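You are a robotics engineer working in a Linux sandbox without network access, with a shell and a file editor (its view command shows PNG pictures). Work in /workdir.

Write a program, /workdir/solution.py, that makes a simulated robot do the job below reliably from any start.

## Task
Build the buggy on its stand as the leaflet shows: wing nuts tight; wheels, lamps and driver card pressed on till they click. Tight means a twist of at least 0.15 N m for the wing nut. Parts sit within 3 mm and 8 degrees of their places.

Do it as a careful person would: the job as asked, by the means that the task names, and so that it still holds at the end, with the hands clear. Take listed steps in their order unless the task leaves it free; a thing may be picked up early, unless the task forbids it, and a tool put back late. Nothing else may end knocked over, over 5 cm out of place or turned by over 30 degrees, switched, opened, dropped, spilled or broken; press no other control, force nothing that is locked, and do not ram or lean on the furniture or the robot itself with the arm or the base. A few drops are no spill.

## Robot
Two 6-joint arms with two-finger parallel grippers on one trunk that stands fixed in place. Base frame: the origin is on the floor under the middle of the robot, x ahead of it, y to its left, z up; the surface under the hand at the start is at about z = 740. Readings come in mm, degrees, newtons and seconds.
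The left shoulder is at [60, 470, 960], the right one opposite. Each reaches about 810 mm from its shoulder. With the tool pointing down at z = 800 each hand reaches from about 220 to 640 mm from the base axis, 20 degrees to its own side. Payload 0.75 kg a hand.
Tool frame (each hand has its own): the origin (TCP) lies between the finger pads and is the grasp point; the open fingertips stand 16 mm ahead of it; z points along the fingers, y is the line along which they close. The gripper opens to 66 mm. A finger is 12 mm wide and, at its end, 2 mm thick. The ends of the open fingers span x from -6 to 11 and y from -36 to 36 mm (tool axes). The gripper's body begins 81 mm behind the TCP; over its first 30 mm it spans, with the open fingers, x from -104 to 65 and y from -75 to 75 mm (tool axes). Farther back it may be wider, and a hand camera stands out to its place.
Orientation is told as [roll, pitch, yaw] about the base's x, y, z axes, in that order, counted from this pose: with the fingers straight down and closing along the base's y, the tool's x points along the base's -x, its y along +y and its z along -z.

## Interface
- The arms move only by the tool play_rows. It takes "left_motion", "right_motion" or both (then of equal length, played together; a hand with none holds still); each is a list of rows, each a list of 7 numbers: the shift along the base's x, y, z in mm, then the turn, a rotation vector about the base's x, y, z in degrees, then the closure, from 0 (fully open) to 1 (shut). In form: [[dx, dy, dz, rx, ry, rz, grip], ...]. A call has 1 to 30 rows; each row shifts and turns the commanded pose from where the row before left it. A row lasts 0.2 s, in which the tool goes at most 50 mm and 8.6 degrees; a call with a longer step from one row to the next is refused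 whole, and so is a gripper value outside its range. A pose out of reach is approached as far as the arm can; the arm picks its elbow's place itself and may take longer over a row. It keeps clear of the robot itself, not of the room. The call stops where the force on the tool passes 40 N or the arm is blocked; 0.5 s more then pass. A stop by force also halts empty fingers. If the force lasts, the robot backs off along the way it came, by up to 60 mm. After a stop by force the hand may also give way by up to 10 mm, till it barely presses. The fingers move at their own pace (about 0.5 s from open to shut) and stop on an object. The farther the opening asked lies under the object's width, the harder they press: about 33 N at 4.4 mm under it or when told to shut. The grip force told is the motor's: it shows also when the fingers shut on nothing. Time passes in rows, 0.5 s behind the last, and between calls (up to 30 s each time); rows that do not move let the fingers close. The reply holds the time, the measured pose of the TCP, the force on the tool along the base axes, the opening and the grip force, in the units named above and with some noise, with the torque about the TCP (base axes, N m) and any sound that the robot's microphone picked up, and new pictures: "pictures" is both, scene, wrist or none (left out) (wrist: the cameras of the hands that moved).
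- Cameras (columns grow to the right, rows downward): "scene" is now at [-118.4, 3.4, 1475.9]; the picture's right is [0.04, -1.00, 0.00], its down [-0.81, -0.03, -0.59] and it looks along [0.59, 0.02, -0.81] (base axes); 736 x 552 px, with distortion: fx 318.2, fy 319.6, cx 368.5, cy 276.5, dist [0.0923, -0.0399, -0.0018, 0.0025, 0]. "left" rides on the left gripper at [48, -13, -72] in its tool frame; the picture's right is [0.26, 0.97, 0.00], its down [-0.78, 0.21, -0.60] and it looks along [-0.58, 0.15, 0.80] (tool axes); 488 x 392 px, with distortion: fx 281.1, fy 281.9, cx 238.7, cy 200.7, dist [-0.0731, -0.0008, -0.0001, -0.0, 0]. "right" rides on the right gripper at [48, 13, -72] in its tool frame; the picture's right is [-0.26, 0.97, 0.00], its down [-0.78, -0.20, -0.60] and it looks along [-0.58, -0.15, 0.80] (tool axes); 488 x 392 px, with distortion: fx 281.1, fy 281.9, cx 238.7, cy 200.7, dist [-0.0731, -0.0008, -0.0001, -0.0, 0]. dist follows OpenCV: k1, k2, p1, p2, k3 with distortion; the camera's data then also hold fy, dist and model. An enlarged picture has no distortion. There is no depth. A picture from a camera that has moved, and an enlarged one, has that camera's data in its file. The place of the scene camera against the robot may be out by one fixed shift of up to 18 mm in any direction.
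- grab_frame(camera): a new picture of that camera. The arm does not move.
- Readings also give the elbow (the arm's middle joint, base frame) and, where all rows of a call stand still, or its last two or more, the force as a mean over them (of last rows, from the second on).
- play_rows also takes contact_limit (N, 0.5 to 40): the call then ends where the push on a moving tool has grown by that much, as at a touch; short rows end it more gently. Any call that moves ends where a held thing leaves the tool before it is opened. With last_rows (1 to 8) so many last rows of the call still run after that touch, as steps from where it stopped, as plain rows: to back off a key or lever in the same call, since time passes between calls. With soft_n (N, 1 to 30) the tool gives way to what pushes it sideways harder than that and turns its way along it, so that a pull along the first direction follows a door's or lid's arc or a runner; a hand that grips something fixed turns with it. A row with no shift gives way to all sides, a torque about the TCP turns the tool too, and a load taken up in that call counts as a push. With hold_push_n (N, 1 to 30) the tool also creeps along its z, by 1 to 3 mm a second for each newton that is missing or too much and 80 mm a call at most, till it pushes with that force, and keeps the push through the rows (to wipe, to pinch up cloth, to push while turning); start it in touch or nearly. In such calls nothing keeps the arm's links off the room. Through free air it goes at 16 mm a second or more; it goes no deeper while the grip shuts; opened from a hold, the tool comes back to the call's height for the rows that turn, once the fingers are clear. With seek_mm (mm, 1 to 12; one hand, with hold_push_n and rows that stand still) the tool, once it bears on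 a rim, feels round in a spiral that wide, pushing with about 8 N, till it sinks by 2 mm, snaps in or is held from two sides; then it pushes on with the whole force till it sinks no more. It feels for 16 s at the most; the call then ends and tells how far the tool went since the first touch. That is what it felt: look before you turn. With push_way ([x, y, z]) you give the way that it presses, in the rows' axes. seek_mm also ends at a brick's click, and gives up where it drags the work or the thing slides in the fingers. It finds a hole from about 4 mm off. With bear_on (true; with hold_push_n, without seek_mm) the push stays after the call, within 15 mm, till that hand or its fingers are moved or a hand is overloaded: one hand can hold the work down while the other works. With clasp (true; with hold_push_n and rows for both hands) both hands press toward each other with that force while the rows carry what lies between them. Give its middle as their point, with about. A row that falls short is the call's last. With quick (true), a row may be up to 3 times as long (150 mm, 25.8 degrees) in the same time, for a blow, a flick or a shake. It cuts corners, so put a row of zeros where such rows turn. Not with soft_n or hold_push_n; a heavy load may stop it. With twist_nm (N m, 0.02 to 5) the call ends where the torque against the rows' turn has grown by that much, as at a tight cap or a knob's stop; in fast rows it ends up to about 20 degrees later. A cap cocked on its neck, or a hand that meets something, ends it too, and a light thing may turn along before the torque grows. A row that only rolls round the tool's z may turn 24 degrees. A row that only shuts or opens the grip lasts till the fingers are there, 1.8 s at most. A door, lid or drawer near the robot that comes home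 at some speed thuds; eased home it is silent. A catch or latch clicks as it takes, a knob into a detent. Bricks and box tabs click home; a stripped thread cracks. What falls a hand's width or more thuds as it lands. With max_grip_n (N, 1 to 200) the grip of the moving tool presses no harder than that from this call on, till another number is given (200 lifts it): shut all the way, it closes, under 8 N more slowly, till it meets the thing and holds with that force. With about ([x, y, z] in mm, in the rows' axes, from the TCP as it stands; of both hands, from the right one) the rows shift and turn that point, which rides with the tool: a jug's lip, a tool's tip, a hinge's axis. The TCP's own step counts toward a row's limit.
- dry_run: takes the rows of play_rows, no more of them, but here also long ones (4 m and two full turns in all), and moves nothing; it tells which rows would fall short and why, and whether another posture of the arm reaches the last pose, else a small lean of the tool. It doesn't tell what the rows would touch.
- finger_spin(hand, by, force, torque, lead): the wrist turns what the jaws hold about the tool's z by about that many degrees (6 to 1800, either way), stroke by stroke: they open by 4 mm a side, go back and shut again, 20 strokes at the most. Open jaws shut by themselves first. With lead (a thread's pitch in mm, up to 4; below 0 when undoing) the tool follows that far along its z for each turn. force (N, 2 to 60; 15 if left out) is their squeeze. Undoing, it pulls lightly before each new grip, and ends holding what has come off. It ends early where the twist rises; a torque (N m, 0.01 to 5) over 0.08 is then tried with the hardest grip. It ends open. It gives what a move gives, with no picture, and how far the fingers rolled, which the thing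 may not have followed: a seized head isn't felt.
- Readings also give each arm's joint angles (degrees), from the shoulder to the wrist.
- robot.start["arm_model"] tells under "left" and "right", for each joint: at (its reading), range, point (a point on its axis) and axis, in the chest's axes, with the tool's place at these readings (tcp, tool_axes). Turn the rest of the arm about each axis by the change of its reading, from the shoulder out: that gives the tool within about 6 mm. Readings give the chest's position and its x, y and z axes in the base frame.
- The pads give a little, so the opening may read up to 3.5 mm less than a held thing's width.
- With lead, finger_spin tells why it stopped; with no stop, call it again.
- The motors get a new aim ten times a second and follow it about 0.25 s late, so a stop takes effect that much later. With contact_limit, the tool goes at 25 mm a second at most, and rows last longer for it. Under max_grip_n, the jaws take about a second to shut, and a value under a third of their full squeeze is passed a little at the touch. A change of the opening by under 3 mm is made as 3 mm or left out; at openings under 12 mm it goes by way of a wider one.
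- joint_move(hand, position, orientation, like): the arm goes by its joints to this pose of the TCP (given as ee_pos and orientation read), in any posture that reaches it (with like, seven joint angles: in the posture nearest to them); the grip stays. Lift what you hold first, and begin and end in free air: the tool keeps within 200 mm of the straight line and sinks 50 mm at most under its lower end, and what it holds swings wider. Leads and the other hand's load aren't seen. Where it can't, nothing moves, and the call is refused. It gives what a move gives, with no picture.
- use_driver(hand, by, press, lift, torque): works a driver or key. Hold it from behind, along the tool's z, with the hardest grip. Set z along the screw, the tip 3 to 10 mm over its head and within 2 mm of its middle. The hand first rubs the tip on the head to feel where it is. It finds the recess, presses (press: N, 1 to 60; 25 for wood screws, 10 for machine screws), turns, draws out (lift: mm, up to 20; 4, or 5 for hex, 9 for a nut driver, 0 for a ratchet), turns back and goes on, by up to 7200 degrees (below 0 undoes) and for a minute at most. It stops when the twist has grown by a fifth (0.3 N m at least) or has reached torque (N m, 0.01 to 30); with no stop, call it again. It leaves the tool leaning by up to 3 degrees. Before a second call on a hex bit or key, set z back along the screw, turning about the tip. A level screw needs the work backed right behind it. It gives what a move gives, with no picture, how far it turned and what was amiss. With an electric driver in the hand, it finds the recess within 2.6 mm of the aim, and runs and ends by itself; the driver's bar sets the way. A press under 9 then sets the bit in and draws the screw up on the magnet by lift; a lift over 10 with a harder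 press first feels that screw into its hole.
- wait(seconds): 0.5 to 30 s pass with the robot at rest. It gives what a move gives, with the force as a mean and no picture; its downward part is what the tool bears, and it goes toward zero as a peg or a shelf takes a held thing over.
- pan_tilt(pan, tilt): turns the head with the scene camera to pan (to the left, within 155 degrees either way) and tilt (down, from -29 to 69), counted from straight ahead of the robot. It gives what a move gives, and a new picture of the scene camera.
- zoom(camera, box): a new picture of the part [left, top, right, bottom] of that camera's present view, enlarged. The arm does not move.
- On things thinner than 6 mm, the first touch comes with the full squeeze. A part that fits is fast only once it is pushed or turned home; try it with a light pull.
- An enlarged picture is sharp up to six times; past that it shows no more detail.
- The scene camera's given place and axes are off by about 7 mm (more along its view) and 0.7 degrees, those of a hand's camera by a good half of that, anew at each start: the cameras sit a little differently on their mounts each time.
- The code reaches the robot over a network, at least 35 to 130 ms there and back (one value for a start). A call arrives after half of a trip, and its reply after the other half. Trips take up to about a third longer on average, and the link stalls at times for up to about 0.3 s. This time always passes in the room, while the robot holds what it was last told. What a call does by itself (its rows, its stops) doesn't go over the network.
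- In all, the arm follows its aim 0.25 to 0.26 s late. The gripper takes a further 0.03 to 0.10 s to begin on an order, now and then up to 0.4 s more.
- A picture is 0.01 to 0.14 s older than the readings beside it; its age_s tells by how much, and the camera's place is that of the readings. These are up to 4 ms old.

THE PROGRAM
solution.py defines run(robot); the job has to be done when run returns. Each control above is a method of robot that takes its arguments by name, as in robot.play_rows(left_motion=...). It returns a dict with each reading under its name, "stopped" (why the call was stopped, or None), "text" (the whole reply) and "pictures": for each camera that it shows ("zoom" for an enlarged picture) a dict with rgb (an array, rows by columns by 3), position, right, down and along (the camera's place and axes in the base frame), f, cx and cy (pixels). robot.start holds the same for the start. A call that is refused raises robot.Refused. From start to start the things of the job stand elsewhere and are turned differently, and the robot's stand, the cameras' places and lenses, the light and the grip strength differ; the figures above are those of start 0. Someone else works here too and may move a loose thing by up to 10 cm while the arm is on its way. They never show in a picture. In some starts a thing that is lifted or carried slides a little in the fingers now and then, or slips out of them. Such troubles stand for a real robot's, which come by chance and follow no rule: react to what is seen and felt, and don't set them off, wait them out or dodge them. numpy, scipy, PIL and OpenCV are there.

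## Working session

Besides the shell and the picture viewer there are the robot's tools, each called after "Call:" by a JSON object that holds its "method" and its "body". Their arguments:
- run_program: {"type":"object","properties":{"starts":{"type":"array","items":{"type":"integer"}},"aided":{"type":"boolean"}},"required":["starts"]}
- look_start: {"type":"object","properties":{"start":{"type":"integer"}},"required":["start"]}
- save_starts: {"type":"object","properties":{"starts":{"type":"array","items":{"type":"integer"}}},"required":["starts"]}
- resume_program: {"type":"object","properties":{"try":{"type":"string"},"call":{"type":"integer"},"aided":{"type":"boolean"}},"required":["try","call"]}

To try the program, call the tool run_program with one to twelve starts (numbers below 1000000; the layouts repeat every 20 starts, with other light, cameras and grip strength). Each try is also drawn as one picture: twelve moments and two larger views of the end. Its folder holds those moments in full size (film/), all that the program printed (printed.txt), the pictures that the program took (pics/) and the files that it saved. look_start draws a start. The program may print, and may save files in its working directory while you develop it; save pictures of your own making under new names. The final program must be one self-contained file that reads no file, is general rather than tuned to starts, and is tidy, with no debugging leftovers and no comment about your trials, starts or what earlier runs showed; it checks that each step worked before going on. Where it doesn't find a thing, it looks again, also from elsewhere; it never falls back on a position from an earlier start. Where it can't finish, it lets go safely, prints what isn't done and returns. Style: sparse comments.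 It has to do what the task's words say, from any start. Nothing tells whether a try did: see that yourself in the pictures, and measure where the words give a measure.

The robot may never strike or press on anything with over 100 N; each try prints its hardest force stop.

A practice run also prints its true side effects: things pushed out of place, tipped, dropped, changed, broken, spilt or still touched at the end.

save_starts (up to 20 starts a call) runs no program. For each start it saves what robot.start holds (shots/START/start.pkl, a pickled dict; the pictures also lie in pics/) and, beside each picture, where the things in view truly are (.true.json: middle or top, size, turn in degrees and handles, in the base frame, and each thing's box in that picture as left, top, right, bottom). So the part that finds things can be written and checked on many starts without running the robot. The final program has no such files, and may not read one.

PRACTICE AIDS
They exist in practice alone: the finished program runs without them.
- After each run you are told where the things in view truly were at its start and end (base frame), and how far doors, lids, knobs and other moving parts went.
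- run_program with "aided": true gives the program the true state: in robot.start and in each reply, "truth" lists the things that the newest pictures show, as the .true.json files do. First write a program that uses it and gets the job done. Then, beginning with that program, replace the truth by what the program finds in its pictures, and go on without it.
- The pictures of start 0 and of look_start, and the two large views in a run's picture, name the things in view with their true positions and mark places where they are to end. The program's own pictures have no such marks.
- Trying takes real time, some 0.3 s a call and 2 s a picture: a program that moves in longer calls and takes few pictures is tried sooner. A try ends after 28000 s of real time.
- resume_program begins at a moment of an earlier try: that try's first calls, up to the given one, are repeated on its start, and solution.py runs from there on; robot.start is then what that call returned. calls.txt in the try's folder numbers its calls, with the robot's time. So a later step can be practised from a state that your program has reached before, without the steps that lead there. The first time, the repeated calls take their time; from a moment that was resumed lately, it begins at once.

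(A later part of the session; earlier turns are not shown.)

```bash
cd /workdir; cat src/82_screw.py src/83_board.py src/90_main.py; echo ------; cat tmp/src_034/82_screw.py
```

```text
# ---------------------------------------------------------------- wing nuts

class Spanner:
    """Turns a wing nut with the fingers as an open fork, which leans no more than the arm's reach demands."""
    GAP, OPEN, END, SLACK, SWING, TWIST, PITCH = 16.0, 35.0, 160.0, 40.0, 25.0, 0.32, 0.75

    def __init__(self, cell, seat):
        self.cell, self.seat, self.nut, self.idle = cell, seat, seat.part, [0.13, 0.13]
        for self.lean in range(55):
            for self.arm in cell.arms:
                towards = self.nut.T[:3, 3] - apply(inv(self.arm.board), vec(60, 470 * self.arm.side, 960))
                self.R = about_z(math.atan2(towards[1], towards[0]) / RAD) @ about_y(-self.lean) @ DOWN
                if inverse(self.arm.side, self.arm.board @ self.forked(90, 0, self.SWING))[1] < 594:
                    return
        raise Trouble(f'the {seat.name} is out of reach')

    @property
    def foot(self):
        return (self.cell.chassis @ self.seat.T)[:3, 3]

    @property
    def height(self):
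        return self.nut.T[2, 3] - self.foot[2]

    @property
    def rolled(self):
        x = self.R.T @ self.arm.tool[:3, 0]
        return math.atan2(x[1], x[0]) / RAD

    @property
    def twist(self):
        """The wrist's torque, with its friction."""
        return float(-self.arm.moment @ self.arm.read[:3, 2])

    def centred(self, roll):
        """The tool's pose with the wrist's axis through the nut."""
        R, up = self.R @ about_z(roll), max(6.5, 2 + 19 * math.sin(self.lean * RAD))
        return pose(self.foot + Z * (up + 4) - R[:, 2] * (TIP[2] - 4), R)

    def forked(self, roll, lift, swing):
        """The tool's pose with the middle of the fingertips on the stud."""
        R, up = about_z(-swing) @ self.R @ about_z(roll), max(4 + np.clip(self.height, 0, 6), 1.5 + 10.3 * math.sin(self.lean * RAD))
        return pose(self.foot + Z * (up + lift) - R @ TIP, R)

    def wings(self, swing=0.0):
        """The least roll at which the fork lies along the wings."""
        u = (about_z(-swing) @ self.R).T @ self.nut.T[:3, 0]
        return (math.atan2(u[1], u[0]) / RAD + self.END) % 180 - self.END

    def measure(self):
        cell, arm, nut = self.cell, self.arm, self.nut
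        view, fits = arm.look(), []
        stud = (follow_chassis(cell, arm, view) @ self.seat.T)[:2, 3]
        for turn in (0, 30, -30, 60, -60, 90):
            T = pose((*stud, nut.T[2, 3]), about_z(turn + math.atan2(nut.T[1, 0], nut.T[0, 0]) / RAD))
            fit = track([view], [(NUT.shape, T)], cell.things(nut) + arm.body(), T[:3, 3], spread((0.7, 0.7, 1.5), (1.5, 1.5, 12)), 300)
            fits.append((fit.quality, turn, fit.M @ T))
            if fit.quality > 0.62:
                break
        quality, turn, T = max(fits)
        dev.note('nut', (inv(cell.chassis) @ T)[:3, 3], 'turned', between(nut.T, T)[5], 'tilt', angle(T[:3, 2], Z), quality, len(fits))  #dev
        dev.snap(view, [(NUT.shape, T)], cell.things(nut) + arm.body(), 'nut')  #dev
        if quality < 0.45:
            raise Trouble(f'the {self.seat.name} is not seen on its stud')
        # The turns that it has made tell its height better than one picture does.
        nut.T = pose((*T[:2, 3], nut.T[2, 3] + np.clip(0.3 * (T[2, 3] - nut.T[2, 3]), -0.4, 0.25)), T[:3, :3])

    def turned(self, degrees):
        """Rolls the open fingers back for the next stroke, and looks at the nut."""
        degrees = max(0, degrees - self.SLACK)
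        self.nut.T = self.nut.T @ pose(-Z * self.PITCH * degrees / 360, about_z(-degrees))
        self.arm.grip(self.OPEN)
        self.arm.roll(self.wings() - self.rolled)
        self.measure()

    def stroke(self):
        """Runs the nut down by the wrist alone, as far as that goes. Returns whether it has begun to bear."""
        arm, start = self.arm, self.wings()
        if abs(start - self.rolled) > 12:
            arm.roll(start - self.rolled)
        T = self.centred(self.rolled)
        over = (arm.tool - T)[2, 3]
        if over > 5:
            arm.glide(shifted(T, Z * min(over, 14)), shifted(T, Z * 2), pace=6)
        if arm.settle(T, Z, 1.4) > 4:
            raise Trouble(f'the fingers do not get round the {self.seat.name}')
        dev.note('centred', between(T, arm.tool))  #dev
        arm.grip(self.GAP)
        stopped = arm.roll(self.END - self.rolled, 22 if self.height > 1.8 else 10, twist_nm=0.1)
        dev.note('rolled', start, self.rolled, 'off', between(self.centred(self.rolled), arm.tool)[:3], 'w', arm.opening, 'twist', self.twist)  #dev
        if not stopped and self.height > 1.8:
            self.idle.append(self.twist)
        self.turned(self.rolled - start)
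        return bool(stopped)

    def clinch(self):
        """Swings the hand about the stud, bearing down so that the chassis keeps on its stand. Returns the twist."""
        arm, start = self.arm, self.wings(-self.SWING)
        roll = start + self.SLACK - 15
        arm.rise(self.foot[2] + 24)
        arm.closure = 1 - self.GAP / WIDE
        arm.roll(roll - self.rolled)
        arm.glide(self.forked(roll, 16, -self.SWING), self.forked(roll, 8, -self.SWING), pace=6)
        if arm.settle(self.forked(roll, 6, -self.SWING), Z) > 3:
            return 0
        arm.creep(-Z * 4.5)
        for swing in np.linspace(-self.SWING, self.SWING, 7)[1:]:
            stopped = arm.glide(self.forked(roll, (-swing - self.SWING) / 12, swing), free=False)
            twist = self.twist - max(0.12, np.median(self.idle))
            dev.note('swing', swing, 'twist', twist, 'idle', np.median(self.idle), 'off', between(self.forked(roll, 0, swing), arm.tool), 'F', arm.force, 'w', arm.opening)  #dev
            if twist > self.TWIST or stopped:
                break
        arm.grip(self.GAP + 5)
        arm.follow([arm.joints(self.forked(roll - 7 * k, h, swing)) for k, h in enumerate((0, 1, 5, 11, 17), 1)], free=False)
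        self.turned(roll - start + swing + self.SWING)
        return twist

    def tighten(self):
        arm, bearing = self.arm, False
        arm.closure = 1 - self.OPEN / WIDE
        arm.travel(shifted(self.centred(self.wings()), Z * 20))
        self.measure()
        for _ in range(30):
            twist = self.clinch() if bearing else 0
            if twist > self.TWIST and self.height < 3:
                dev.note('TIGHT', twist, self.height)  #dev
                return
            bearing = 0.12 < twist <= self.TWIST or self.stroke()
        raise Trouble(f'the {self.seat.name} does not come tight')
# ---------------------------------------------------------------- the board

def handhold(cell, shift):
    """The arm and the stance with which to pinch the post in front of the stand, and carry it by that shift."""
    things, found = cell.obstacles(), []
    for arm in cell.arms:
        for lean in range(22, 62, 4):
            for roll in (0, 180):
                R = about_y(-lean) @ DOWN @ about_z(roll)
                T = pose(vec(-86.2 - 5 * math.cos(lean * RAD), 0, 9) - R @ TIP, R)
                hold, end, hand = stance(arm, T, 40, [], things, spare=HELD), shifted(T, shift), hand_points(56)
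                if hold and all(clearance(apply(U, hand), things[-1:], 0, 20) > 12 for U in (end, shifted(T, -X * 20))):
                    hold.back = unit(Z * 0.7 - X)
                    cost = hold.cost + float(strain(arm, T, HELD) + strain(arm, end, HELD)) + ((lean - 40) / 15) ** 2
                    found += [(cost, arm, hold)] * bool(np.isfinite(cost))
    if not found:
        raise Trouble('there is no way to take hold of the stand')
    return min(found, key=lambda f: f[0])[1:]


def slide(cell, shift):
    """Slides the board over the table."""
    arm, hold = handhold(cell, shift)
    dev.note('slide', shift, arm.name, hold.room, 'lean', angle(hold.T[:3, 2], -Z), hold.opening, hold.back)  #dev
    arm.closure = 1 - hold.opening / WIDE
    arm.travel(shifted(hold.T, hold.back * 28 + Z * 8))
    arm.look()
    arm.glide(shifted(hold.T, hold.back * 22), shifted(hold.T, hold.back * 9))
    arm.look()
    arm.glide(shifted(hold.T, hold.back * 1.5), pace=4)
    if arm.settle(hold.T, hold.back) < 4:
        arm.grip(0)
    start = arm.tool
    dev.note('hold off', between(hold.T, start), 'w', arm.opening)  #dev
    if 35 < arm.opening < 43:
        arm.glide(shifted(start, shift * 0.03), shifted(start, shift), pace=4, free=False)
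        for _ in range(4):
            short = (shift - (arm.tool - start)[:3, 3]) * (1, 1, 0)
            dev.note('slid', between(start, arm.tool), 'w', arm.opening, 'F', arm.force)  #dev
            if norm(short) < 7 or not 35 < arm.opening < 43 or arm.creep(*np.outer(np.arange(1, 7) / 6, short), free=False):
                break
        arm.send([forward(arm.side, arm.q + arm.play.lead(arm.q))[0]], free=False)
    held, gone = 35 < arm.opening < 43, (arm.tool - start)[:3, 3] * (1, 1, 0)
    let_go(arm, hold)
    cell.slid(gone * held)
    if not held:
        raise Trouble('the stand was not held')


def wanted_shift(cell):
    """How the board has to slide for both arms to work at the rear of the chassis."""
    x, y = apply(cell.arms[0].board @ ON_STAND, (55, 0, 0))[:2]
    aside = np.clip(np.clip(y, -110, 110) - y, -22 + cell.table[1, 3], 22 + cell.table[1, 3])
    off = min(abs(y + aside), 130)
    easy = 60 + min(math.sqrt(712 ** 2 - (470 + off) ** 2), math.sqrt(625 ** 2 - (470 - off) ** 2))
    return vec(np.clip(max(easy, 472) - x, cell.table[0, 3] - 140, 0), aside, 0)


def in_the_way(part):
    """Whether the board would push a part along, or might shed it, as it is drawn near."""
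    x, y = part.centre[:2]
    points = apply(part.T, part.kind.shape.points)
    beside = abs(y) > MAT[1] and abs(points[:, 1]).min() < MAT[1] + 10 and x < 100
    ahead = x < 14 - MAT[0] or x < 0 and points[:, 2].min() < -2
    return not part.seat and (beside or ahead and abs(points[:, 1]).min() < MAT[1] + 10)


def draw_near(cell):
    """Draws the board toward the robot where the chassis is out of easy reach."""
    for _ in range(3):
        shift = wanted_shift(cell)
        if norm(shift) < 32:
            return
        for part in filter(in_the_way, cell.parts):
            leg = make_plan(cell, part, None)
            if leg or part.centre[0] < -MAT[0]:
                put_aside(cell, pick(cell, part, None, leg).arm)
        slide(cell, shift)
        cell.survey()
        for arm in cell.arms:
            cell.orient(arm)
        cell.sweep()


def put_back(cell):
    """Slides the board back to near where it lay."""
    for _ in range(3):
        shift = cell.table[:3, 3]
        if norm(shift) < 32:
            return
        slide(cell, shift - unit(shift) * 8)
        cell.overview()
# ---------------------------------------------------------------- the job

def choose(cell, seat):
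    """The part to fetch for a seat, and the first leg of its way."""
    if not cell.loose(seat.kind):
        cell.sweep()
    goal = (cell.chassis @ seat.T)[:3, 3]
    for closely in (False, True):
        for part in sorted(cell.loose(seat.kind), key=lambda p: norm(p.centre - goal)):
            if closely:
                inspect(cell, cell.arms, part)
            leg = make_plan(cell, part, seat)
            if leg:
                return part, leg
    raise Trouble(f'no {seat.kind.name} is to be had')


def mount(cell, seat):
    """Brings a part into a seat. Returns the arm that did."""
    part, leg = choose(cell, seat)
    for _ in range(5):
        begun = pick(cell, part, seat, leg)
        arm, leg = begun.arm, make_plan(cell, part, seat, begun.arm)
        if leg and leg.last:
            insert(cell, arm, seat, leg)
            return arm
        if begun.last or not leg:
            cell.failures.append((arm, begun.leave.T))
        if leg:
            set_down(cell, arm, leg.to, leg.leave)
        else:
            put_aside(cell, arm)
        leg = make_plan(cell, part, seat)
    raise Trouble(f'the {part.kind.name} cannot be held as its seat demands')


def fasten(cell, arm, seat):
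    """Sees that the part in a seat is all the way home, and clicked or tight."""
    for _ in range(3):
        out = examine(cell, arm, seat)
        if seat.kind is NUT:
            seat.part.T = shifted(nearest_goal(NUT, cell.chassis @ seat.T, seat.part.T), Z * out)
            return Spanner(cell, seat).tighten()
        if seat.fast if seat.click else out < 2:
            return
        arm = press_home(cell, seat, out)
    raise Trouble(f'the {seat.name} does not go home')


def clear_hands(cell):
    for arm in cell.arms:
        arm.rise()
    for arm in cell.arms:
        if arm.part:
            put_aside(cell, arm)


def persist(cell, step, tries):
    """Does a step; after any trouble clears the hands, looks at the board anew and tries again."""
    for attempt in range(tries):
        try:
            if attempt:
                clear_hands(cell)
                cell.survey()
            step()
            return True
        except (Trouble, ValueError) as trouble:
            print('trouble:', trouble)
            dev.note('TROUBLE', trouble)  #dev
    return False


def begin(cell):
    if not cell.parts:
        cell.survey()
    for arm in cell.arms[::-1]:
        cell.orient(arm)
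    cell.sweep()
    dev.checkpoint(cell, 'start')  #dev


def fill(cell, seat):
    arm = cell.arms[0] if seat.part else mount(cell, seat)
    dev.checkpoint(cell, 'in ' + seat.name)  #dev
    fasten(cell, arm, seat)


def withdraw(cell):
    clear_hands(cell)
    put_back(cell)
    for arm in cell.arms:
        arm.park()


def run(robot):
    if dev.run(robot, globals()): return  #dev
    cell = Cell(robot)
    todo = list(cell.seats)
    if persist(cell, lambda: begin(cell), 3):
        persist(cell, lambda: draw_near(cell), 5)
        while todo and persist(cell, lambda: fill(cell, todo[0]), 8):
            todo.pop(0)
    if cell.bearings:
        persist(cell, lambda: withdraw(cell), 3)
    print('not done: ' + ', '.join(seat.name for seat in todo) if todo else 'the buggy is built')
------
# ---------------------------------------------------------------- wing nuts

class Spanner:
    """Turns a wing nut with the fingers as an open fork, which leans no more than the arm's reach demands."""
    GAP, END, SLACK, SWING, TWIST, PITCH = 16.0, 160.0, 42.0, 25.0, 0.32, 0.75

    def __init__(self, cell, seat):
        self.cell, self.seat, self.nut, self.idle = cell, seat, seat.part, []
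        for self.lean in range(55):
            for self.arm in cell.arms:
                towards = self.nut.T[:3, 3] - apply(inv(self.arm.board), vec(60, 470 * self.arm.side, 960))
                self.R = about_z(math.atan2(towards[1], towards[0]) / RAD) @ about_y(-self.lean) @ DOWN
                if inverse(self.arm.side, self.arm.board @ self.at(90, 0, self.SWING))[1] < 594:
                    return
        raise Trouble(f'the {seat.name} is out of reach')

    @property
    def height(self):
        return self.nut.T[2, 3] - (self.cell.chassis @ self.seat.T)[2, 3]

    @property
    def rolled(self):
        x = self.R.T @ self.arm.tool[:3, 0]
        return math.atan2(x[1], x[0]) / RAD

    @property
    def twist(self):
        """The wrist's torque, with its friction."""
        return float(-self.arm.moment @ self.arm.read[:3, 2])

    def at(self, roll, lift=0.0, swing=0.0):
        R = about_z(-swing) @ self.R @ about_z(roll)
        up = max(np.clip(self.height, 0, 6) + 4, 1.5 + 10.3 * math.sin(self.lean * RAD))
        return pose((self.cell.chassis @ self.seat.T)[:3, 3] + Z * (up + lift) - R @ TIP, R)

    def wings(self, swing=0.0):
        """The least roll at which the fork lies along the wings."""
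        u = (about_z(-swing) @ self.R).T @ self.nut.T[:3, 0]
        return (math.atan2(u[1], u[0]) / RAD + self.END) % 180 - self.END

    def measure(self):
        cell, arm, nut = self.cell, self.arm, self.nut
        view, fits = arm.look(), []
        stud = (follow_chassis(cell, arm, view) @ self.seat.T)[:2, 3]
        for turn in (0, 30, -30, 60, -60, 90):
            T = pose((*stud, nut.T[2, 3]), about_z(turn + math.atan2(nut.T[1, 0], nut.T[0, 0]) / RAD))
            fit = track([view], [(NUT.shape, T)], cell.things(nut) + arm.body(), T[:3, 3], spread((0.7, 0.7, 1.5), (1.5, 1.5, 12)), 300)
            fits.append((fit.quality, turn, fit.M @ T))
            if fit.quality > 0.62:
                break
        quality, turn, T = max(fits)
        dev.note('nut', (inv(cell.chassis) @ T)[:3, 3], 'turned', between(nut.T, T)[5], 'tilt', angle(T[:3, 2], Z), quality, len(fits))  #dev
        dev.snap(view, [(NUT.shape, T)], cell.things(nut) + arm.body(), 'nut')  #dev
        if quality < 0.45:
            raise Trouble(f'the {self.seat.name} is not seen on its stud')
        # The turns that it has made tell its height better than one picture does.
        nut.T = pose((*T[:2, 3], nut.T[2, 3] + np.clip(0.3 * (T[2, 3] - nut.T[2, 3]), -0.4, 0.25)), T[:3, :3])

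    def engage(self, roll, swing, lifts):
        if abs(roll - self.rolled) > 25:
            self.arm.roll(roll - self.rolled)
        self.arm.glide(*[self.at(roll, h, swing) for h in lifts], pace=6)

    def release(self, roll, swing, turned, loaded):
        """Lifts the fork off the nut, makes it ready for the next stroke and looks at the nut."""
        arm = self.arm
        if loaded:
            arm.grip(self.GAP + 5)
        arm.follow([arm.joints(self.at(roll - 7 * k, h, swing)) for k, h in enumerate((0, 1, 5, 11, 17), 1)], free=False)
        turned = max(0, turned - self.SLACK)
        self.nut.T = self.nut.T @ pose(-Z * self.PITCH * turned / 360, about_z(-turned))
        arm.closure = 1 - self.GAP / WIDE
        arm.sync()
        arm.roll(self.wings() - self.rolled)
        self.measure()

    def stroke(self):
        """Runs the nut down as far as the wrist goes. Returns whether it has begun to bear."""
        arm, start, near = self.arm, self.wings(), self.height < 2.2
        self.engage(start, 0, (15, 5, 0))
        rolls = np.linspace(start, self.END, int((self.END - start) / (6 if near else 7.7)) + 2)[1:]
        path = [arm.joints(self.at(roll, (start - roll) / 150)) for roll in rolls]
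        stopped = arm.follow(path, free=False, twist_nm=0.12)
        dev.note('rolled', start, self.rolled, 'off', between(self.at(self.rolled), arm.tool)[:3], 'w', arm.opening, 'twist', self.twist)  #dev
        if not stopped and not near:
            self.idle.append(self.twist)
        self.release(self.rolled, 0, self.rolled - start, stopped or arm.opening > self.GAP + 0.6)
        return bool(stopped)

    def clinch(self):
        """Swings the hand about the stud, bearing down so that the chassis keeps on its stand. Returns the twist."""
        arm, start = self.arm, self.wings(-self.SWING)
        roll = start + self.SLACK - 15
        self.engage(roll, -self.SWING, (15, 8))
        arm.settle(self.at(roll, 6, -self.SWING), Z)
        arm.creep(-Z * 4.5)
        idle = np.median(self.idle + [self.twist])
        for swing in np.linspace(-self.SWING, self.SWING, 7)[1:]:
            arm.glide(self.at(roll, (-swing - self.SWING) / 12, swing), free=False)
            twist = self.twist - idle
            dev.note('swing', swing, 'twist', twist, 'idle', idle, 'off', between(self.at(roll, 0, swing), arm.tool), 'F', arm.force, 'w', arm.opening)  #dev
            if twist > self.TWIST:
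                break
        self.release(roll, swing, roll - start + swing + self.SWING, True)
        return twist

    def tighten(self):
        arm, bearing = self.arm, False
        arm.closure = 1 - self.GAP / WIDE
        arm.travel(self.at(self.wings(), 22))
        self.measure()
        for _ in range(36):
            twist = self.clinch() if bearing else 0
            if twist > self.TWIST and self.height < 3:
                dev.note('TIGHT', twist, self.height)  #dev
                return
            bearing = 0.12 < twist <= self.TWIST or self.stroke()
        raise Trouble(f'the {self.seat.name} does not come tight')
```

```bash
cd /workdir; ls runs | tail -20; for r in runs/034_*; do echo == $r; grep -E "TROUBLE|TIGHT|BUG|GIVEN|SLID|STOP" $r/log.txt | cut -c1-160 | head -20; done; cat dev.py; cat build.py
```

```text
025_start12
026_start12
027_start12
028_start12
029_start12
030_start12
031_start12
032_start12
033_start0
033_start11
033_start17
033_start9
034_start11
034_start14
034_start6
034_start9
035_start27
035_start29
035_start31
035_start34
== runs/034_start11
284 478s STOP stopped in row 23 (left hand): the torque grew by the amount asked; the commanded pose is now the measured one
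303 500s TIGHT 0.33 0.45
422 767s STOP stopped in row 10 (left hand): the torque grew by the amount asked; the commanded pose is now the measured one
439 787s TIGHT 0.38 -0.70
482 829s STOP stopped in row 1 (left hand): the arm was blocked; the commanded pose is now the measured one
502 863s TROUBLE the wheel was not caught
507 869s BOARD SLID [2.0 -4.0 0.2 -0.0 0.0 -0.3]
521 901s TROUBLE the wheel was not caught
542 956s TROUBLE the wheel was not caught
555 1011s TROUBLE the wheel is not where it was
555 1011s GIVEN UP rear right wheel
== runs/034_start14
74 167s BOARD SLID [-26.5 11.9 -0.1 0.0 0.0 0.0]
354 713s STOP stopped in row 17 (left hand): the torque grew by the amount asked; the commanded pose is now the measured one
378 748s STOP stopped in row 24 (left hand): the torque grew by the amount asked; the commanded pose is now the measured one
403 788s STOP stopped in row 5 (left hand): the torque grew by the amount asked; the commanded pose is now the measured one
420 808s TROUBLE the rear wing nut is not seen on its stud
433 835s STOP stopped in row 8 (left hand): the torque grew by the amount asked; the commanded pose is now the measured one
475 882s STOP stopped in row 4 (left hand): the torque grew by the amount asked; the commanded pose is now the measured one
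516 933s STOP stopped in row 21 (left hand): the torque grew by the amount asked; the commanded pose is now the measured one
540 965s STOP stopped in row 14 (left hand): the torque grew by the amount asked; the commanded pose is now the measured one
549 976s STOP stopped in row 2 (left hand): the force on the tool passed its limit at 40 N (the readings are from after the stop); the commanded pose is now the
557 987s STOP stopped in row 2 (left hand): the force on the tool passed its limit at 40 N (the readings are from after the stop); the commanded pose is now the
582 1015s STOP stopped in row 5 (left hand): the force on the tool passed its limit at 40 N (the readings are from after the stop); the commanded pose is now th
598 1038s TROUBLE the rear wing nut is not seen on its stud
611 1076s TROUBLE the rear wing nut is not seen on its stud
622 1105s TROUBLE the rear wing nut is not seen on its stud
622 1105s GIVEN UP rear wing nut
634 1122s TROUBLE the stand was not held
640 1132s BOARD SLID [5.0 10.9 0.2 0.0 0.0 -0.4]
652 1157s TROUBLE the stand was not held
== runs/034_start6
47 96s BOARD SLID [-127.2 8.9 1.8 0.0 0.0 0.0]
52 102s BOARD SLID [0.9 3.7 -0.6 0.0 0.1 1.6]
370 613s STOP stopped in row 22 (left hand): the torque grew by the amount asked; the commanded pose is now the measured one
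389 635s TIGHT 0.33 0.19
484 884s STOP stopped in row 10 (left hand): the torque grew by the amount asked; the commanded pose is now the measured one
503 905s TIGHT 0.35 0.25
720 1153s TROUBLE the bumper was not caught
737 1185s TROUBLE the bumper was not caught
856 1362s TROUBLE the driver card was not caught
871 1388s TROUBLE the driver card was not caught
900 1437s TROUBLE the driver card is not where it was
917 1464s TROUBLE the driver card was not caught
917 1464s GIVEN UP driver card
934 1496s BOARD SLID [101.0 -28.6 -1.7 0.0 0.0 0.0]
939 1504s BOARD SLID [-0.4 -4.3 0.8 -0.0 -0.1 -1.5]
== runs/034_start9
216 304s STOP stopped in row 9 (right hand): the held thing left the tool; the commanded pose is now the measured one
296 506s STOP stopped in row 13 (right hand): the torque grew by the amount asked; the commanded pose is now the measured one
317 530s STOP stopped in row 9 (right hand): the torque grew by the amount asked; the commanded pose is now the measured one
337 550s TIGHT 0.38 -0.17
433 771s STOP stopped in row 9 (left hand): the torque grew by the amount asked; the commanded pose is now the measured one
455 792s TIGHT 0.34 -0.11
566 890s TROUBLE the rear left wheel does not go in
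578 904s BOARD SLID [3.7 -3.4 0.2 0.0 0.0 -0.2]
622 962s STOP stopped in row 1 (left hand): the arm was blocked; the commanded pose is now the measured one
641 1005s TROUBLE there is no way to take the wheel
663 1051s TROUBLE the wheel was not caught
719 1128s TROUBLE the rear right wheel is not in its seat
730 1167s STOP stopped in row 5 (right hand): the force on the tool passed its limit at 46 N (the readings are from after the stop); the commanded pose is now t
730 1167s TROUBLE the right arm was stopped: stopped in row 5 (right hand): the force on the tool passed its limit at 46 N (the readings are from after the stop
730 1167s GIVEN UP rear right wheel
import os,pickle,time,json,atexit
import numpy as np,cv2
CFG=json.load(open('/workdir/cfg.json'))
UPTO=CFG.get('upto',99)
G=None; N=0; T=0; T0=time.time(); MOVES=[]; SN=0; LIVE=False
def fmt(a):
    if isinstance(a,(float,np.floating)): return '%.2f'%a
    if isinstance(a,np.ndarray): return '['+' '.join('%.1f'%x for x in a.ravel())+']'
    return str(a)
def note(*a):
    line='%d %.0fs '%(N,T)+' '.join(map(fmt,a))
    if LIVE: open('log.txt','a').write(line+'\n')
    else: print(line)
def count(r):
    global N,T
    N+=1
    if r and 'time' in r:
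        T=r['time']
        if r.get('stopped'): note('STOP',r['stopped'][:200])
        s=[v for k,v in r.items() if 'sound' in k or 'hear' in k or 'micro' in k]
        if s: note('SOUND',s)
        for k in r:
            if k not in KEYS: KEYS.add(k); note('key',k,str(r[k])[:80]) if len(KEYS)>26 else 0
KEYS=set()
def move(arm,before,piece,free,opt):
    pickle.dump(dict(n=N,side=arm.side,before=before,aims=np.array(piece),after=arm.q,free=free,opt=opt,lead=arm.play.lead(arm.q),band=arm.play.band.copy(),held=bool(arm.part),F=arm.force,M=arm.moment),open('moves.pkl','ab'))
def snap(v,movers,others,tag):
    if not LIVE or not CFG.get('snap',1): return
    os.makedirs('dbg',exist_ok=True)
    pickle.dump(dict(T=v.T,movers=[(name(s),T) for s,T in movers],others=[(name(s),T) for s,T in others],f=v.f,c=v.c,png=cv2.imencode('.jpg',v.rgb[...,::-1],[1,97])[1]),open('dbg/%04d_%s.pkl'%(N,tag),'wb'))
def name(s):
    for k,o in G.items():
        if o is s: return k
        if getattr(o,'shape',None) is s and hasattr(o,'pinches'): return k+'.shape'
    for k in (1,-1):
        if G['FINGERS'][k] is s: return 'FINGERS[%d]'%k
class P(pickle.Pickler):
    def persistent_id(s,o):
        if o is s.robot: return 'robot'
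        if isinstance(o,type) or type(o).__name__ in('Kind','Shape'):
            for k,v in G.items():
                if v is o and (not isinstance(o,type) or o.__module__==G['Cell'].__module__): return k
class U(pickle.Unpickler):
    def persistent_load(s,k): return s.robot if k=='robot' else G[k]
def checkpoint(cell,tag,**kw):
    cell.kw=kw
    r,cell.reply=cell.reply,None
    with open('ck_%d.pkl'%N,'wb') as f:
        p=P(f); p.robot=cell.robot; p.dump((cell,N))
    cell.reply=r
    note('CHECKPOINT',tag,'real %.0f'%(time.time()-T0))
def load(path,robot,g):
    global G; G=g
    u=U(open(path,'rb')); u.robot=robot
    cell,n=u.load()
    fresh=g['make_seats']()
    for s,f in zip(cell.seats,fresh):
        for k,v in f.__dict__.items():
            if k not in('part','fast') or not hasattr(s,k): setattr(s,k,v)
    for k,v in dict(table=np.eye(4),clicks=0,failures=[],ghosts=[],landmark=(cell.bearings.board(),cell.bearings.board())).items():
        if not hasattr(cell,k): setattr(cell,k,v)
    for a in cell.arms:
        if not hasattr(a,'braced'): a.braced=None
        if not hasattr(a,'taken'): a.taken=a.grasp
    return cell,n
def resume(robot,g):
    global G,N,LIVE,T,T0; G=g; LIVE=True; N=0; T0=time.time()
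    if robot.start['time']<0.01: return None
    cell,N=load('/workdir/runs/'+CFG['resume'],robot,g); cell.reply=robot.start
    if 'left_ee_pos' in robot.start:
        for a in cell.arms: a.hear(robot.start)
    return cell

def seats(cell):
    if 'seats' in CFG: return [cell.seats[int(i)] for i in str(CFG['seats']).split(',')]
    return [s for s in cell.seats[:UPTO] if not getattr(s,'done',False)]

def run(robot,g):
    import traceback
    if 'plain' in CFG:
        resume(robot,g); return False
    cell=resume(robot,g); bad=[]
    def guard(f):
        def step():
            try: f()
            except g['Trouble']: raise
            except Exception as e:
                if not isinstance(e,(ValueError,TypeError,IndexError,AttributeError,NameError,KeyError,ZeroDivisionError,np.linalg.LinAlgError,cv2.error)): raise
                note('BUG',traceback.format_exc()[-900:]); print('BUG',repr(e)[:100]); raise g['Trouble']('bug')
        return step
    if cell is None:
        cell=g['Cell'](robot)
        if not g['persist'](cell,guard(lambda:g['begin'](cell)),3): return True
    if not any(s.part for s in cell.seats):
        g['persist'](cell,guard(lambda:g['draw_near'](cell)),3); checkpoint(cell,'DONE near')
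    for seat in seats(cell):
        t=T
        if time.time()-T0>CFG.get('cap',3000): note('CAP'); break
        if not g['persist'](cell,guard(lambda:g['fill'](cell,seat)),CFG.get('tries',4)):
            bad.append(seat.name); note('GIVEN UP',seat.name)
            try: g['clear_hands'](cell)
            except g['Trouble']: pass
        seat.done=True
        checkpoint(cell,'DONE %s took %.0f'%(seat.name,T-t))
        if len(bad)>=CFG.get('bad',1): break
    g['persist'](cell,guard(lambda:g['withdraw'](cell)),2)
    print('given up:',bad,'sim %.0f real %.0f'%(T,time.time()-T0)); return True
import glob,sys,json,re
final='final' in sys.argv
cfg={}
for a in sys.argv[1:]:
    if '=' in a:
        k,v=a.split('=',1); cfg[k]=int(v) if v.lstrip('-').isdigit() else v
json.dump(cfg,open('/workdir/cfg.json','w'))
src='\n\n'.join(open(f).read() for f in sorted(glob.glob('/workdir/src/*.py')))
if final:
    src=''.join(l for l in src.splitlines(True) if not l.rstrip().endswith('#dev'))
    assert 'dev.' not in src
else:
    src="import sys; sys.path.insert(0,'/workdir'); import dev\n"+src
    if 'exp' in cfg: src+='\n'+open('/workdir/'+cfg['exp']).read()
open('/workdir/solution.py','w').write(src); compile(src,'solution.py','exec'); print('built',cfg,len(src.splitlines()))
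```

```bash
cd /workdir; awk '$1>=225 && $1<=305' runs/034_start11/log.txt | grep -vE " (look|key|load|chassis) " | cut -c1-190; echo; awk '$1>=290 && $1<=440' runs/034_start14/log.txt | grep -vE " (look|key|load) " | cut -c1-190
```

```text
225 325s rolled -56.99 159.42 off [4.6 1.7 2.1] w 16.00 twist 0.16
228 329s nut [54.7 -0.3 32.6] turned -0.48 tilt 0.67 0.76 1
230 337s rolled -61.85 159.87 off [-0.8 -0.5 -0.4] w 16.00 twist 0.07
233 341s nut [54.7 -0.3 32.3] turned -8.18 tilt 0.56 0.75 1
235 349s rolled -53.85 159.81 off [1.1 -0.7 2.5] w 16.00 twist 0.14
238 354s nut [54.8 0.0 31.7] turned -5.27 tilt 1.88 0.72 1
240 362s rolled -56.73 159.75 off [0.9 -0.4 -0.4] w 16.00 twist 0.12
243 366s nut [54.8 -0.3 31.1] turned -8.62 tilt 0.61 0.74 1
245 375s rolled -53.74 159.40 off [1.1 -0.4 2.6] w 16.00 twist 0.13
248 380s nut [54.8 0.0 30.7] turned -4.80 tilt 1.55 0.75 1
250 388s rolled -57.72 159.58 off [1.8 -1.0 2.4] w 16.40 twist 0.15
253 392s nut [54.6 0.1 30.7] turned -5.06 tilt 1.78 0.74 1
255 400s rolled -56.81 159.69 off [1.7 -0.4 2.4] w 16.00 twist 0.21
258 404s nut [54.7 -0.0 30.2] turned -5.12 tilt 1.33 0.76 1
261 415s rolled -57.25 159.93 off [1.6 -0.7 2.5] w 16.00 twist 0.13
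264 419s nut [54.4 -0.0 30.1] turned -5.01 tilt 1.66 0.75 1
267 432s rolled -56.94 159.69 off [1.6 -0.8 2.2] w 16.00 twist 0.10
270 436s nut [54.6 0.0 29.5] turned -5.01 tilt 1.74 0.76 1
273 449s rolled -57.19 159.82 off [1.0 -0.6 2.1] w 16.00 twist 0.10
276 453s nut [54.2 -0.0 29.5] turned -5.41 tilt 2.85 0.72 1
279 463s rolled -57.10 159.67 off [1.4 -0.7 2.2] w 16.40 twist 0.13
282 467s nut [54.5 -0.0 28.7] turned -4.61 tilt 2.80 0.73 1
284 478s STOP stopped in row 23 (left hand): the torque grew by the amount asked; the commanded pose is now the measured one
284 478s rolled -57.76 71.61 off [1.0 -2.6 -1.2] w 18.30 twist -0.04
289 484s nut [55.1 -0.1 30.5] turned 5.32 tilt 1.06 0.66 1
295 491s swing -16.67 twist -0.07 idle 0.13 off [-0.7 -1.1 0.7 0.2 -0.1 0.1] F [15.6 -14.2 -1.9] w 16.40
296 493s swing -8.33 twist 0.08 idle 0.13 off [-0.2 0.3 -0.9 -0.2 -0.0 0.6] F [1.1 -0.4 -0.2] w 16.80
297 494s swing 0.00 twist 0.26 idle 0.13 off [0.1 -1.0 -0.6 -0.5 -0.0 0.8] F [-15.2 12.1 0.1] w 16.80
298 495s swing 8.33 twist 0.25 idle 0.13 off [0.2 -1.2 -0.8 -0.4 -0.0 1.0] F [-17.6 12.1 1.9] w 17.20
299 496s swing 16.67 twist 0.33 idle 0.13 off [0.0 -1.6 -0.8 -0.3 0.1 0.9] F [-18.2 12.1 1.8] w 17.20
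303 500s nut [55.2 -0.5 28.8] turned 4.82 tilt 2.20 0.79 1
303 500s TIGHT 0.33 0.45
303 500s CHECKPOINT DONE rear wing nut took 270 real 839
303 500s leg wing nut left 9.49 False lean 2.15 open 44.00 [0.0 0.0 1.0]
305 507s part wing nut [-0.2 -0.8 -0.2 1.3 -2.0 2.0] 0.80 106.69 0

291 518s rolled -80.99 159.47 off [6.1 2.5 5.0] w 16.00 twist 0.11
294 522s chassis [0.5 0.3 -0.1 -0.1 0.1 1.4] 0.57 394.97
294 522s nut [55.4 -0.2 30.5] turned 18.55 tilt 0.36 0.83 1
297 540s rolled -80.64 159.47 off [5.3 -0.2 6.2] w 16.00 twist 0.21
300 544s chassis [0.5 0.3 -0.0 -0.1 0.1 1.1] 0.57 382.98
300 544s nut [55.6 -0.3 29.9] turned -3.53 tilt 0.80 0.80 1
303 558s rolled -60.24 159.22 off [6.3 2.4 4.6] w 16.00 twist 0.19
306 562s chassis [0.1 0.1 -0.1 -0.0 0.1 0.1] 0.58 393.39
306 562s nut [55.5 -0.2 29.5] turned 31.40 tilt 0.82 0.84 2
310 581s rolled -90.66 159.18 off [6.3 3.1 4.3] w 16.00 twist 0.20
313 585s chassis [0.1 0.2 -0.0 -0.0 0.1 -0.0] 0.55 403.89
313 585s nut [55.4 -0.2 29.5] turned 24.79 tilt 0.23 0.80 2
316 602s rolled -87.58 160.51 off [-8.2 -9.6 5.9] w 15.30 twist 0.10
319 606s chassis [0.2 0.3 0.1 -0.0 -0.0 0.5] 0.55 394.43
319 606s nut [55.0 -0.2 29.8] turned -56.97 tilt 0.93 0.78 3
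322 616s rolled -5.33 159.53 off [5.6 2.5 4.1] w 15.70 twist 0.13
325 620s chassis [0.0 0.1 0.0 -0.0 0.1 -0.2] 0.55 408.98
325 620s nut [55.3 -0.2 29.1] turned 14.47 tilt 1.28 0.83 1
328 638s rolled -77.67 160.12 off [-6.0 -5.9 5.8] w 16.00 twist 0.17
331 642s chassis [0.1 0.0 0.0 -0.1 -0.0 -0.0] 0.55 384.10
331 642s nut [55.5 -0.1 28.7] turned 57.66 tilt 0.84 0.65 2
335 662s rolled -115.01 159.53 off [5.7 1.2 4.2] w 16.00 twist 0.11
338 666s chassis [0.2 0.1 0.1 -0.0 0.1 -0.0] 0.56 411.84
338 666s nut [55.1 -0.1 28.7] turned -1.39 tilt 0.68 0.78 1
341 677s rolled -65.99 160.39 off [-7.5 -6.1 4.5] w 15.80 twist 0.20
344 681s chassis [0.3 0.1 -0.0 -0.1 -0.0 0.3] 0.57 385.85
344 681s nut [55.4 -0.0 28.0] turned 71.34 tilt 1.21 0.62 6
348 699s rolled -128.36 160.26 off [-6.0 -11.6 9.1] w 15.30 twist 0.12
351 703s chassis [0.4 0.2 0.0 -0.0 0.0 0.6] 0.57 404.85
351 703s nut [54.9 -0.5 28.3] turned -45.48 tilt 1.29 0.81 3
354 713s STOP stopped in row 17 (left hand): the torque grew by the amount asked; the commanded pose is now the measured one
354 713s rolled -21.31 68.56 off [-0.9 2.4 -3.5] w 17.60 twist 0.01
359 719s chassis [1.1 0.5 0.1 -0.0 0.1 -0.3] 0.67 157.06
359 719s nut [55.6 0.0 28.0] turned 4.94 tilt 1.00 0.71 1
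367 728s swing -16.67 twist -0.07 idle 0.17 off [1.3 -1.7 1.2 -0.4 -0.1 0.3] F [14.6 -14.6 -0.7] w 16.00
368 729s swing -8.33 twist -0.03 idle 0.17 off [0.8 -1.8 0.6 -0.3 0.1 0.1] F [14.3 -15.2 -0.6] w 16.10
369 730s swing 0.00 twist -0.07 idle 0.17 off [0.7 -2.2 0.6 -0.2 -0.3 0.2] F [14.3 -13.3 0.0] w 16.20
370 731s swing 8.33 twist -0.08 idle 0.17 off [0.0 -2.0 0.4 -0.1 -0.0 0.3] F [-16.5 11.6 3.7] w 16.20
371 732s swing 16.67 twist 0.01 idle 0.17 off [-0.1 -2.2 0.1 -0.1 0.1 0.1] F [-17.6 12.5 3.9] w 16.20
372 733s swing 25.00 twist -0.08 idle 0.17 off [0.2 -1.8 -1.1 -0.2 -0.0 0.1] F [-16.8 11.1 4.2] w 16.40
376 737s chassis [0.7 0.6 0.1 -0.1 0.0 -0.2] 0.63 345.92
376 737s nut [55.7 0.1 28.1] turned -3.18 tilt 2.12 0.84 1
378 748s STOP stopped in row 24 (left hand): the torque grew by the amount asked; the commanded pose is now the measured one
378 748s rolled -115.02 19.88 off [6.1 -0.4 6.2] w 15.80 twist -0.16
383 753s chassis [-0.1 0.7 -0.3 -0.0 0.1 -0.2] 0.67 412.39
383 753s nut [55.0 -0.0 27.5] turned 60.76 tilt 0.85 0.84 2
390 761s swing -16.67 twist -0.07 idle 0.17 off [-1.2 -5.3 4.4 -0.3 -0.5 -0.2] F [14.0 -15.9 0.8] w 16.00
391 762s swing -8.33 twist -0.04 idle 0.17 off [-2.0 -5.4 4.4 -0.1 0.0 0.1] F [13.4 -14.4 1.9] w 16.00
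392 763s swing 0.00 twist -0.05 idle 0.17 off [-3.0 -5.0 4.2 -0.1 -0.2 -0.2] F [12.0 -12.1 2.6] w 16.00
393 764s swing 8.33 twist -0.00 idle 0.17 off [-3.5 -5.1 3.6 -0.0 0.3 -0.0] F [-22.1 16.7 8.7] w 16.10
394 765s swing 16.67 twist 0.02 idle 0.17 off [-3.5 -5.5 3.9 -0.1 0.2 -0.3] F [-21.5 16.9 8.1] w 16.50
395 766s swing 25.00 twist -0.07 idle 0.17 off [-1.6 -6.1 4.9 -0.4 -0.3 -0.3] F [-12.4 9.1 8.6] w 16.90
399 770s chassis [0.4 -0.1 0.0 0.1 -0.1 0.1] 0.19 440.35
399 770s nut [56.5 -0.5 30.0] turned 74.44 tilt 0.67 0.48 6
403 788s STOP stopped in row 5 (left hand): the torque grew by the amount asked; the commanded pose is now the measured one
403 788s rolled -122.05 73.68 off [-0.5 1.7 -5.2] w 19.50 twist 0.03
408 795s chassis [1.2 0.8 0.3 -0.1 -0.0 -0.9] 0.14 194.44
408 795s nut [53.9 -1.4 25.9] turned 33.98 tilt 4.69 0.52 6
411 798s swing -16.67 twist -0.07 idle 0.17 off [-1.5 0.1 -4.1 0.2 0.2 0.1] F [15.7 -16.0 -4.1] w 16.50
412 800s swing -8.33 twist -0.08 idle 0.17 off [-2.0 -0.7 -5.1 0.2 0.4 0.2] F [12.3 -11.0 -3.3] w 16.50
413 801s swing 0.00 twist -0.09 idle 0.17 off [-1.5 -0.6 -5.0 0.5 0.0 -0.1] F [13.0 -11.3 -2.7] w 16.50
414 802s swing 8.33 twist -0.07 idle 0.17 off [-0.2 -0.4 -4.8 0.3 0.2 0.1] F [-15.1 12.4 0.7] w 16.50
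415 803s swing 16.67 twist -0.05 idle 0.17 off [-1.1 -1.4 -4.9 0.3 0.2 -0.1] F [-16.1 11.7 1.5] w 16.80
416 804s swing 25.00 twist -0.06 idle 0.17 off [-2.3 -1.0 -5.4 0.3 0.2 -0.0] F [-18.0 12.5 2.6] w 16.80
420 808s chassis [0.0 0.6 1.1 -0.2 0.4 -2.6] 0.21 233.05
420 808s nut [55.7 -0.2 29.1] turned -38.90 tilt 1.74 0.40 6
420 808s TROUBLE the rear wing nut is not seen on its stud
426 815s survey [('wheel', 0.78), ('wheel', 0.77), ('wheel', 0.74), ('wheel', 0.7), ('_', 0.6), ('driver card', 0.68), ('lamp', 0.9), ('lamp', 0.88), ('_', 0.51), ('flag mast', 0.78), ('batt
426 815s CHECKPOINT in rear wing nut real 1587
427 815s chassis [-0.1 0.6 0.0 0.0 0.0 -0.2] 0.00 0
427 815s PLACED rear wing nut [0.0 -0.0 0.0 0.0 0.0 0.0] out [0.0] 0.00 0
429 826s chassis [0.1 0.8 0.4 -0.1 -0.1 -1.1] 0.50 439.08
429 826s PLACED rear wing nut [-0.0 1.2 0.1 -3.6 -1.6 6.9] out [0.1] 0.78 69.98
431 830s chassis [-0.8 1.2 1.1 -0.3 -0.1 -1.7] 0.47 228.84
431 830s nut [55.6 2.3 30.6] turned 10.41 tilt 2.30 0.80 1
433 835s STOP stopped in row 8 (left hand): the torque grew by the amount asked; the commanded pose is now the measured one
433 835s rolled -157.14 -117.88 off [-1.3 0.5 -3.0] w 17.20 twist -0.12
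438 840s chassis [0.2 1.1 1.1 -0.2 -0.1 -1.2] 0.50 169.75
438 840s nut [55.4 2.1 30.6] turned -12.33 tilt 3.09 0.82 1
```

```bash
cd /workdir; awk '$1>=213 && $1<=403' runs/035_start29/log.txt | grep -vE " (look|key|load|chassis) " | cut -c1-170 | head -90
```

```text
213 314s CHECKPOINT in rear wing nut real 514
214 314s PLACED rear wing nut [0.2 0.5 5.0 0.7 -0.1 0.1] out [5.0] 0.74 97.68
216 319s nut [54.9 -0.3 33.1] turned -1.25 tilt 0.87 0.79 1
217 321s centred [-0.2 -0.2 1.4 0.3 -0.0 0.1]
219 326s rolled -47.55 158.98 off [0.3 1.7 -2.3] w 16.10 twist 0.03
222 330s nut [55.4 -0.3 32.5] turned -20.68 tilt 1.80 0.77 1
226 333s centred [-0.7 0.3 -1.1 0.2 0.1 0.0]
228 336s rolled -41.47 159.66 off [-1.2 -0.5 6.6] w 16.10 twist 0.13
231 340s nut [54.9 0.0 32.4] turned 3.06 tilt 0.95 0.76 1
233 343s centred [-0.1 -0.1 -0.3 0.1 -0.1 -0.1]
235 346s rolled -61.14 159.52 off [-1.0 -0.9 -2.9] w 15.60 twist 0.06
238 350s nut [54.7 -0.1 32.5] turned 41.19 tilt 0.46 0.82 2
239 351s centred [0.5 -0.9 -0.1 0.4 0.1 0.0]
241 358s rolled -100.59 160.16 off [-15.6 -7.9 -3.9] w 16.10 twist 0.24
244 362s nut [55.4 -0.2 31.2] turned 74.40 tilt 0.81 0.81 4
246 364s centred [0.5 -1.2 0.2 -0.1 -0.1 -0.2]
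248 368s rolled -135.79 159.64 off [0.7 -1.0 4.8] w 16.10 twist 0.10
251 372s nut [54.7 -0.1 31.7] turned 0.05 tilt 0.48 0.78 1
252 374s centred [0.1 1.0 -0.0 0.2 0.3 0.1]
254 378s rolled -60.52 160.89 off [-11.8 -8.3 -6.4] w 16.10 twist 0.18
257 382s nut [55.2 -0.4 31.3] turned -39.60 tilt 1.54 0.71 3
260 385s centred [-0.4 0.6 0.6 -0.0 0.0 -0.0]
262 391s rolled -21.24 159.28 off [-0.4 0.3 7.2] w 16.10 twist 0.07
265 395s nut [54.9 -0.3 30.9] turned 5.01 tilt 0.38 0.79 1
267 397s centred [-0.2 0.2 -1.0 0.1 -0.1 -0.3]
269 400s rolled -64.24 160.58 off [-15.1 -6.2 -5.7] w 15.90 twist 0.16
272 404s nut [54.6 -0.1 31.0] turned 41.21 tilt 0.38 0.84 2
277 409s centred [-0.3 0.3 0.1 0.1 0.1 0.1]
279 413s rolled -100.11 159.33 off [-0.5 0.4 2.4] w 15.90 twist 0.09
282 417s nut [54.8 -0.0 30.3] turned -2.43 tilt 1.60 0.72 1
283 418s centred [1.0 0.4 0.8 -0.2 0.1 0.4]
285 428s rolled -57.61 159.41 off [-1.7 0.3 -2.5] w 16.10 twist 0.11
288 432s nut [55.1 -0.1 29.5] turned -3.38 tilt 1.05 0.72 1
289 433s centred [0.3 -0.2 1.1 -0.0 0.1 0.3]
291 444s rolled -56.57 159.74 off [-1.7 -1.3 4.4] w 15.60 twist 0.08
294 448s nut [54.9 -0.3 29.4] turned -19.59 tilt 1.92 0.79 1
297 450s centred [-0.2 -0.2 0.9 0.1 -0.2 -0.6]
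299 459s rolled -40.68 160.76 off [-13.2 -7.0 -4.5] w 15.90 twist 0.19
302 462s nut [55.2 -0.1 28.7] turned 48.81 tilt 0.97 0.75 2
309 470s TROUBLE the fingers do not get round the rear wing nut
315 476s BOARD SLID [8.9 -10.7 0.2 0.0 0.0 1.3]
315 476s survey [('wheel', 0.8), ('wheel', 0.78), ('wheel', 0.72), ('wheel', 0.68), ('_', 0.65), ('driver card', 0.84), ('_', 0.46), ('_', 0.43), ('lamp', 0.76), ('lamp',
315 476s CHECKPOINT in rear wing nut real 899
316 476s PLACED rear wing nut [0.0 0.0 0.0 0.0 0.0 0.0] out [0.0] 0.00 0
318 489s PLACED rear wing nut [-0.0 -0.6 -1.2 0.2 -1.3 1.2] out [-1.2] 0.85 57.45
321 498s nut [55.4 0.1 28.0] turned 1.03 tilt 1.24 0.78 1
324 502s centred [-0.4 0.1 0.5 0.1 0.1 0.0]
326 511s rolled -17.31 159.31 off [1.2 3.2 9.2] w 15.90 twist 0.12
329 515s nut [55.2 -0.4 29.3] turned -14.86 tilt 0.52 0.67 1
334 520s centred [0.0 -0.6 -0.5 -0.3 0.2 -0.1]
336 526s rolled -45.77 159.20 off [-3.1 -1.5 2.1] w 16.10 twist 0.13
339 530s nut [55.1 -0.8 29.3] turned 0.92 tilt 0.47 0.70 1
341 532s centred [0.2 0.9 0.6 0.1 -0.0 0.4]
343 541s rolled -62.88 159.86 off [0.7 -1.2 3.9] w 16.10 twist 0.17
346 545s nut [55.1 -0.9 29.2] turned -13.97 tilt 0.72 0.73 1
351 550s centred [-0.3 0.1 0.9 -0.2 0.2 0.1]
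353 559s rolled -45.40 159.84 off [-0.1 -0.9 6.3] w 15.60 twist 0.11
356 562s nut [55.4 -0.5 28.6] turned -40.68 tilt 1.71 0.71 3
359 566s centred [-0.3 -0.1 0.4 0.3 0.0 -0.3]
361 575s rolled -19.74 158.69 off [-2.9 4.0 -2.2] w 15.40 twist 0.16
364 578s nut [55.4 0.9 28.0] turned -14.31 tilt 1.05 0.33 6
364 578s TROUBLE the rear wing nut is not seen on its stud
370 586s BOARD SLID [12.9 7.5 0.0 -0.0 -0.0 0.9]
370 586s survey [('wheel', 0.81), ('wheel', 0.77), ('wheel', 0.74), ('wheel', 0.72), ('driver card', 0.84), ('_', 0.46), ('lamp', 0.76), ('lamp', 0.61), ('flag mast', 0.7
370 586s CHECKPOINT in rear wing nut real 1094
371 586s PLACED rear wing nut [-0.0 -0.0 0.0 0.0 0.0 0.0] out [0.0] 0.00 0
373 598s PLACED rear wing nut [-0.9 0.2 -0.8 -0.4 0.1 -2.2] out [-0.8] 0.54 55.81
375 603s nut [56.0 -0.4 28.7] turned 47.23 tilt 1.46 0.59 6
378 607s centred [0.4 -0.3 -0.1 0.1 0.0 0.2]
380 612s STOP stopped in row 10 (left hand): the torque grew by the amount asked; the commanded pose is now the measured one
382 613s rolled -22.21 62.13 off [-2.7 -3.3 -2.5] w 16.30 twist -0.12
385 617s nut [55.8 -0.1 29.4] turned 7.83 tilt 1.85 0.76 1
391 625s swing -16.67 twist -0.06 idle 0.13 off [0.8 0.4 -3.4 -0.1 0.1 0.3] F [13.7 -17.1 -2.6] w 16.30
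392 626s swing -8.33 twist 0.11 idle 0.13 off [-0.3 -0.5 -4.0 -0.3 0.1 0.2] F [6.4 -8.1 1.2] w 16.30
393 627s swing 0.00 twist 0.22 idle 0.13 off [-0.7 -0.6 -3.0 -0.2 0.6 0.8] F [-16.2 15.1 2.6] w 15.40
394 628s swing 8.33 twist 0.24 idle 0.13 off [-1.2 -0.7 -3.1 -0.1 0.3 0.7] F [-16.7 15.1 2.9] w 15.40
395 629s swing 16.67 twist 0.30 idle 0.13 off [-0.9 -0.3 -3.6 0.2 0.6 0.9] F [-16.9 15.8 3.8] w 15.40
396 630s swing 25.00 twist 0.35 idle 0.13 off [-1.1 -0.2 -4.1 0.1 0.6 0.8] F [-17.2 15.3 2.9] w 15.40
401 634s nut [55.1 -0.3 28.8] turned 3.18 tilt 1.57 0.77 1
401 634s TIGHT 0.35 -0.24
401 634s CHECKPOINT DONE rear wing nut took 364 real 1171
401 634s leg wing nut left 10.20 False lean 1.94 open 44.00 [0.0 0.0 1.0]
403 641s part wing nut [0.3 0.1 -0.1 -1.0 -0.2 -1.1] 0.96 102.06 0
```

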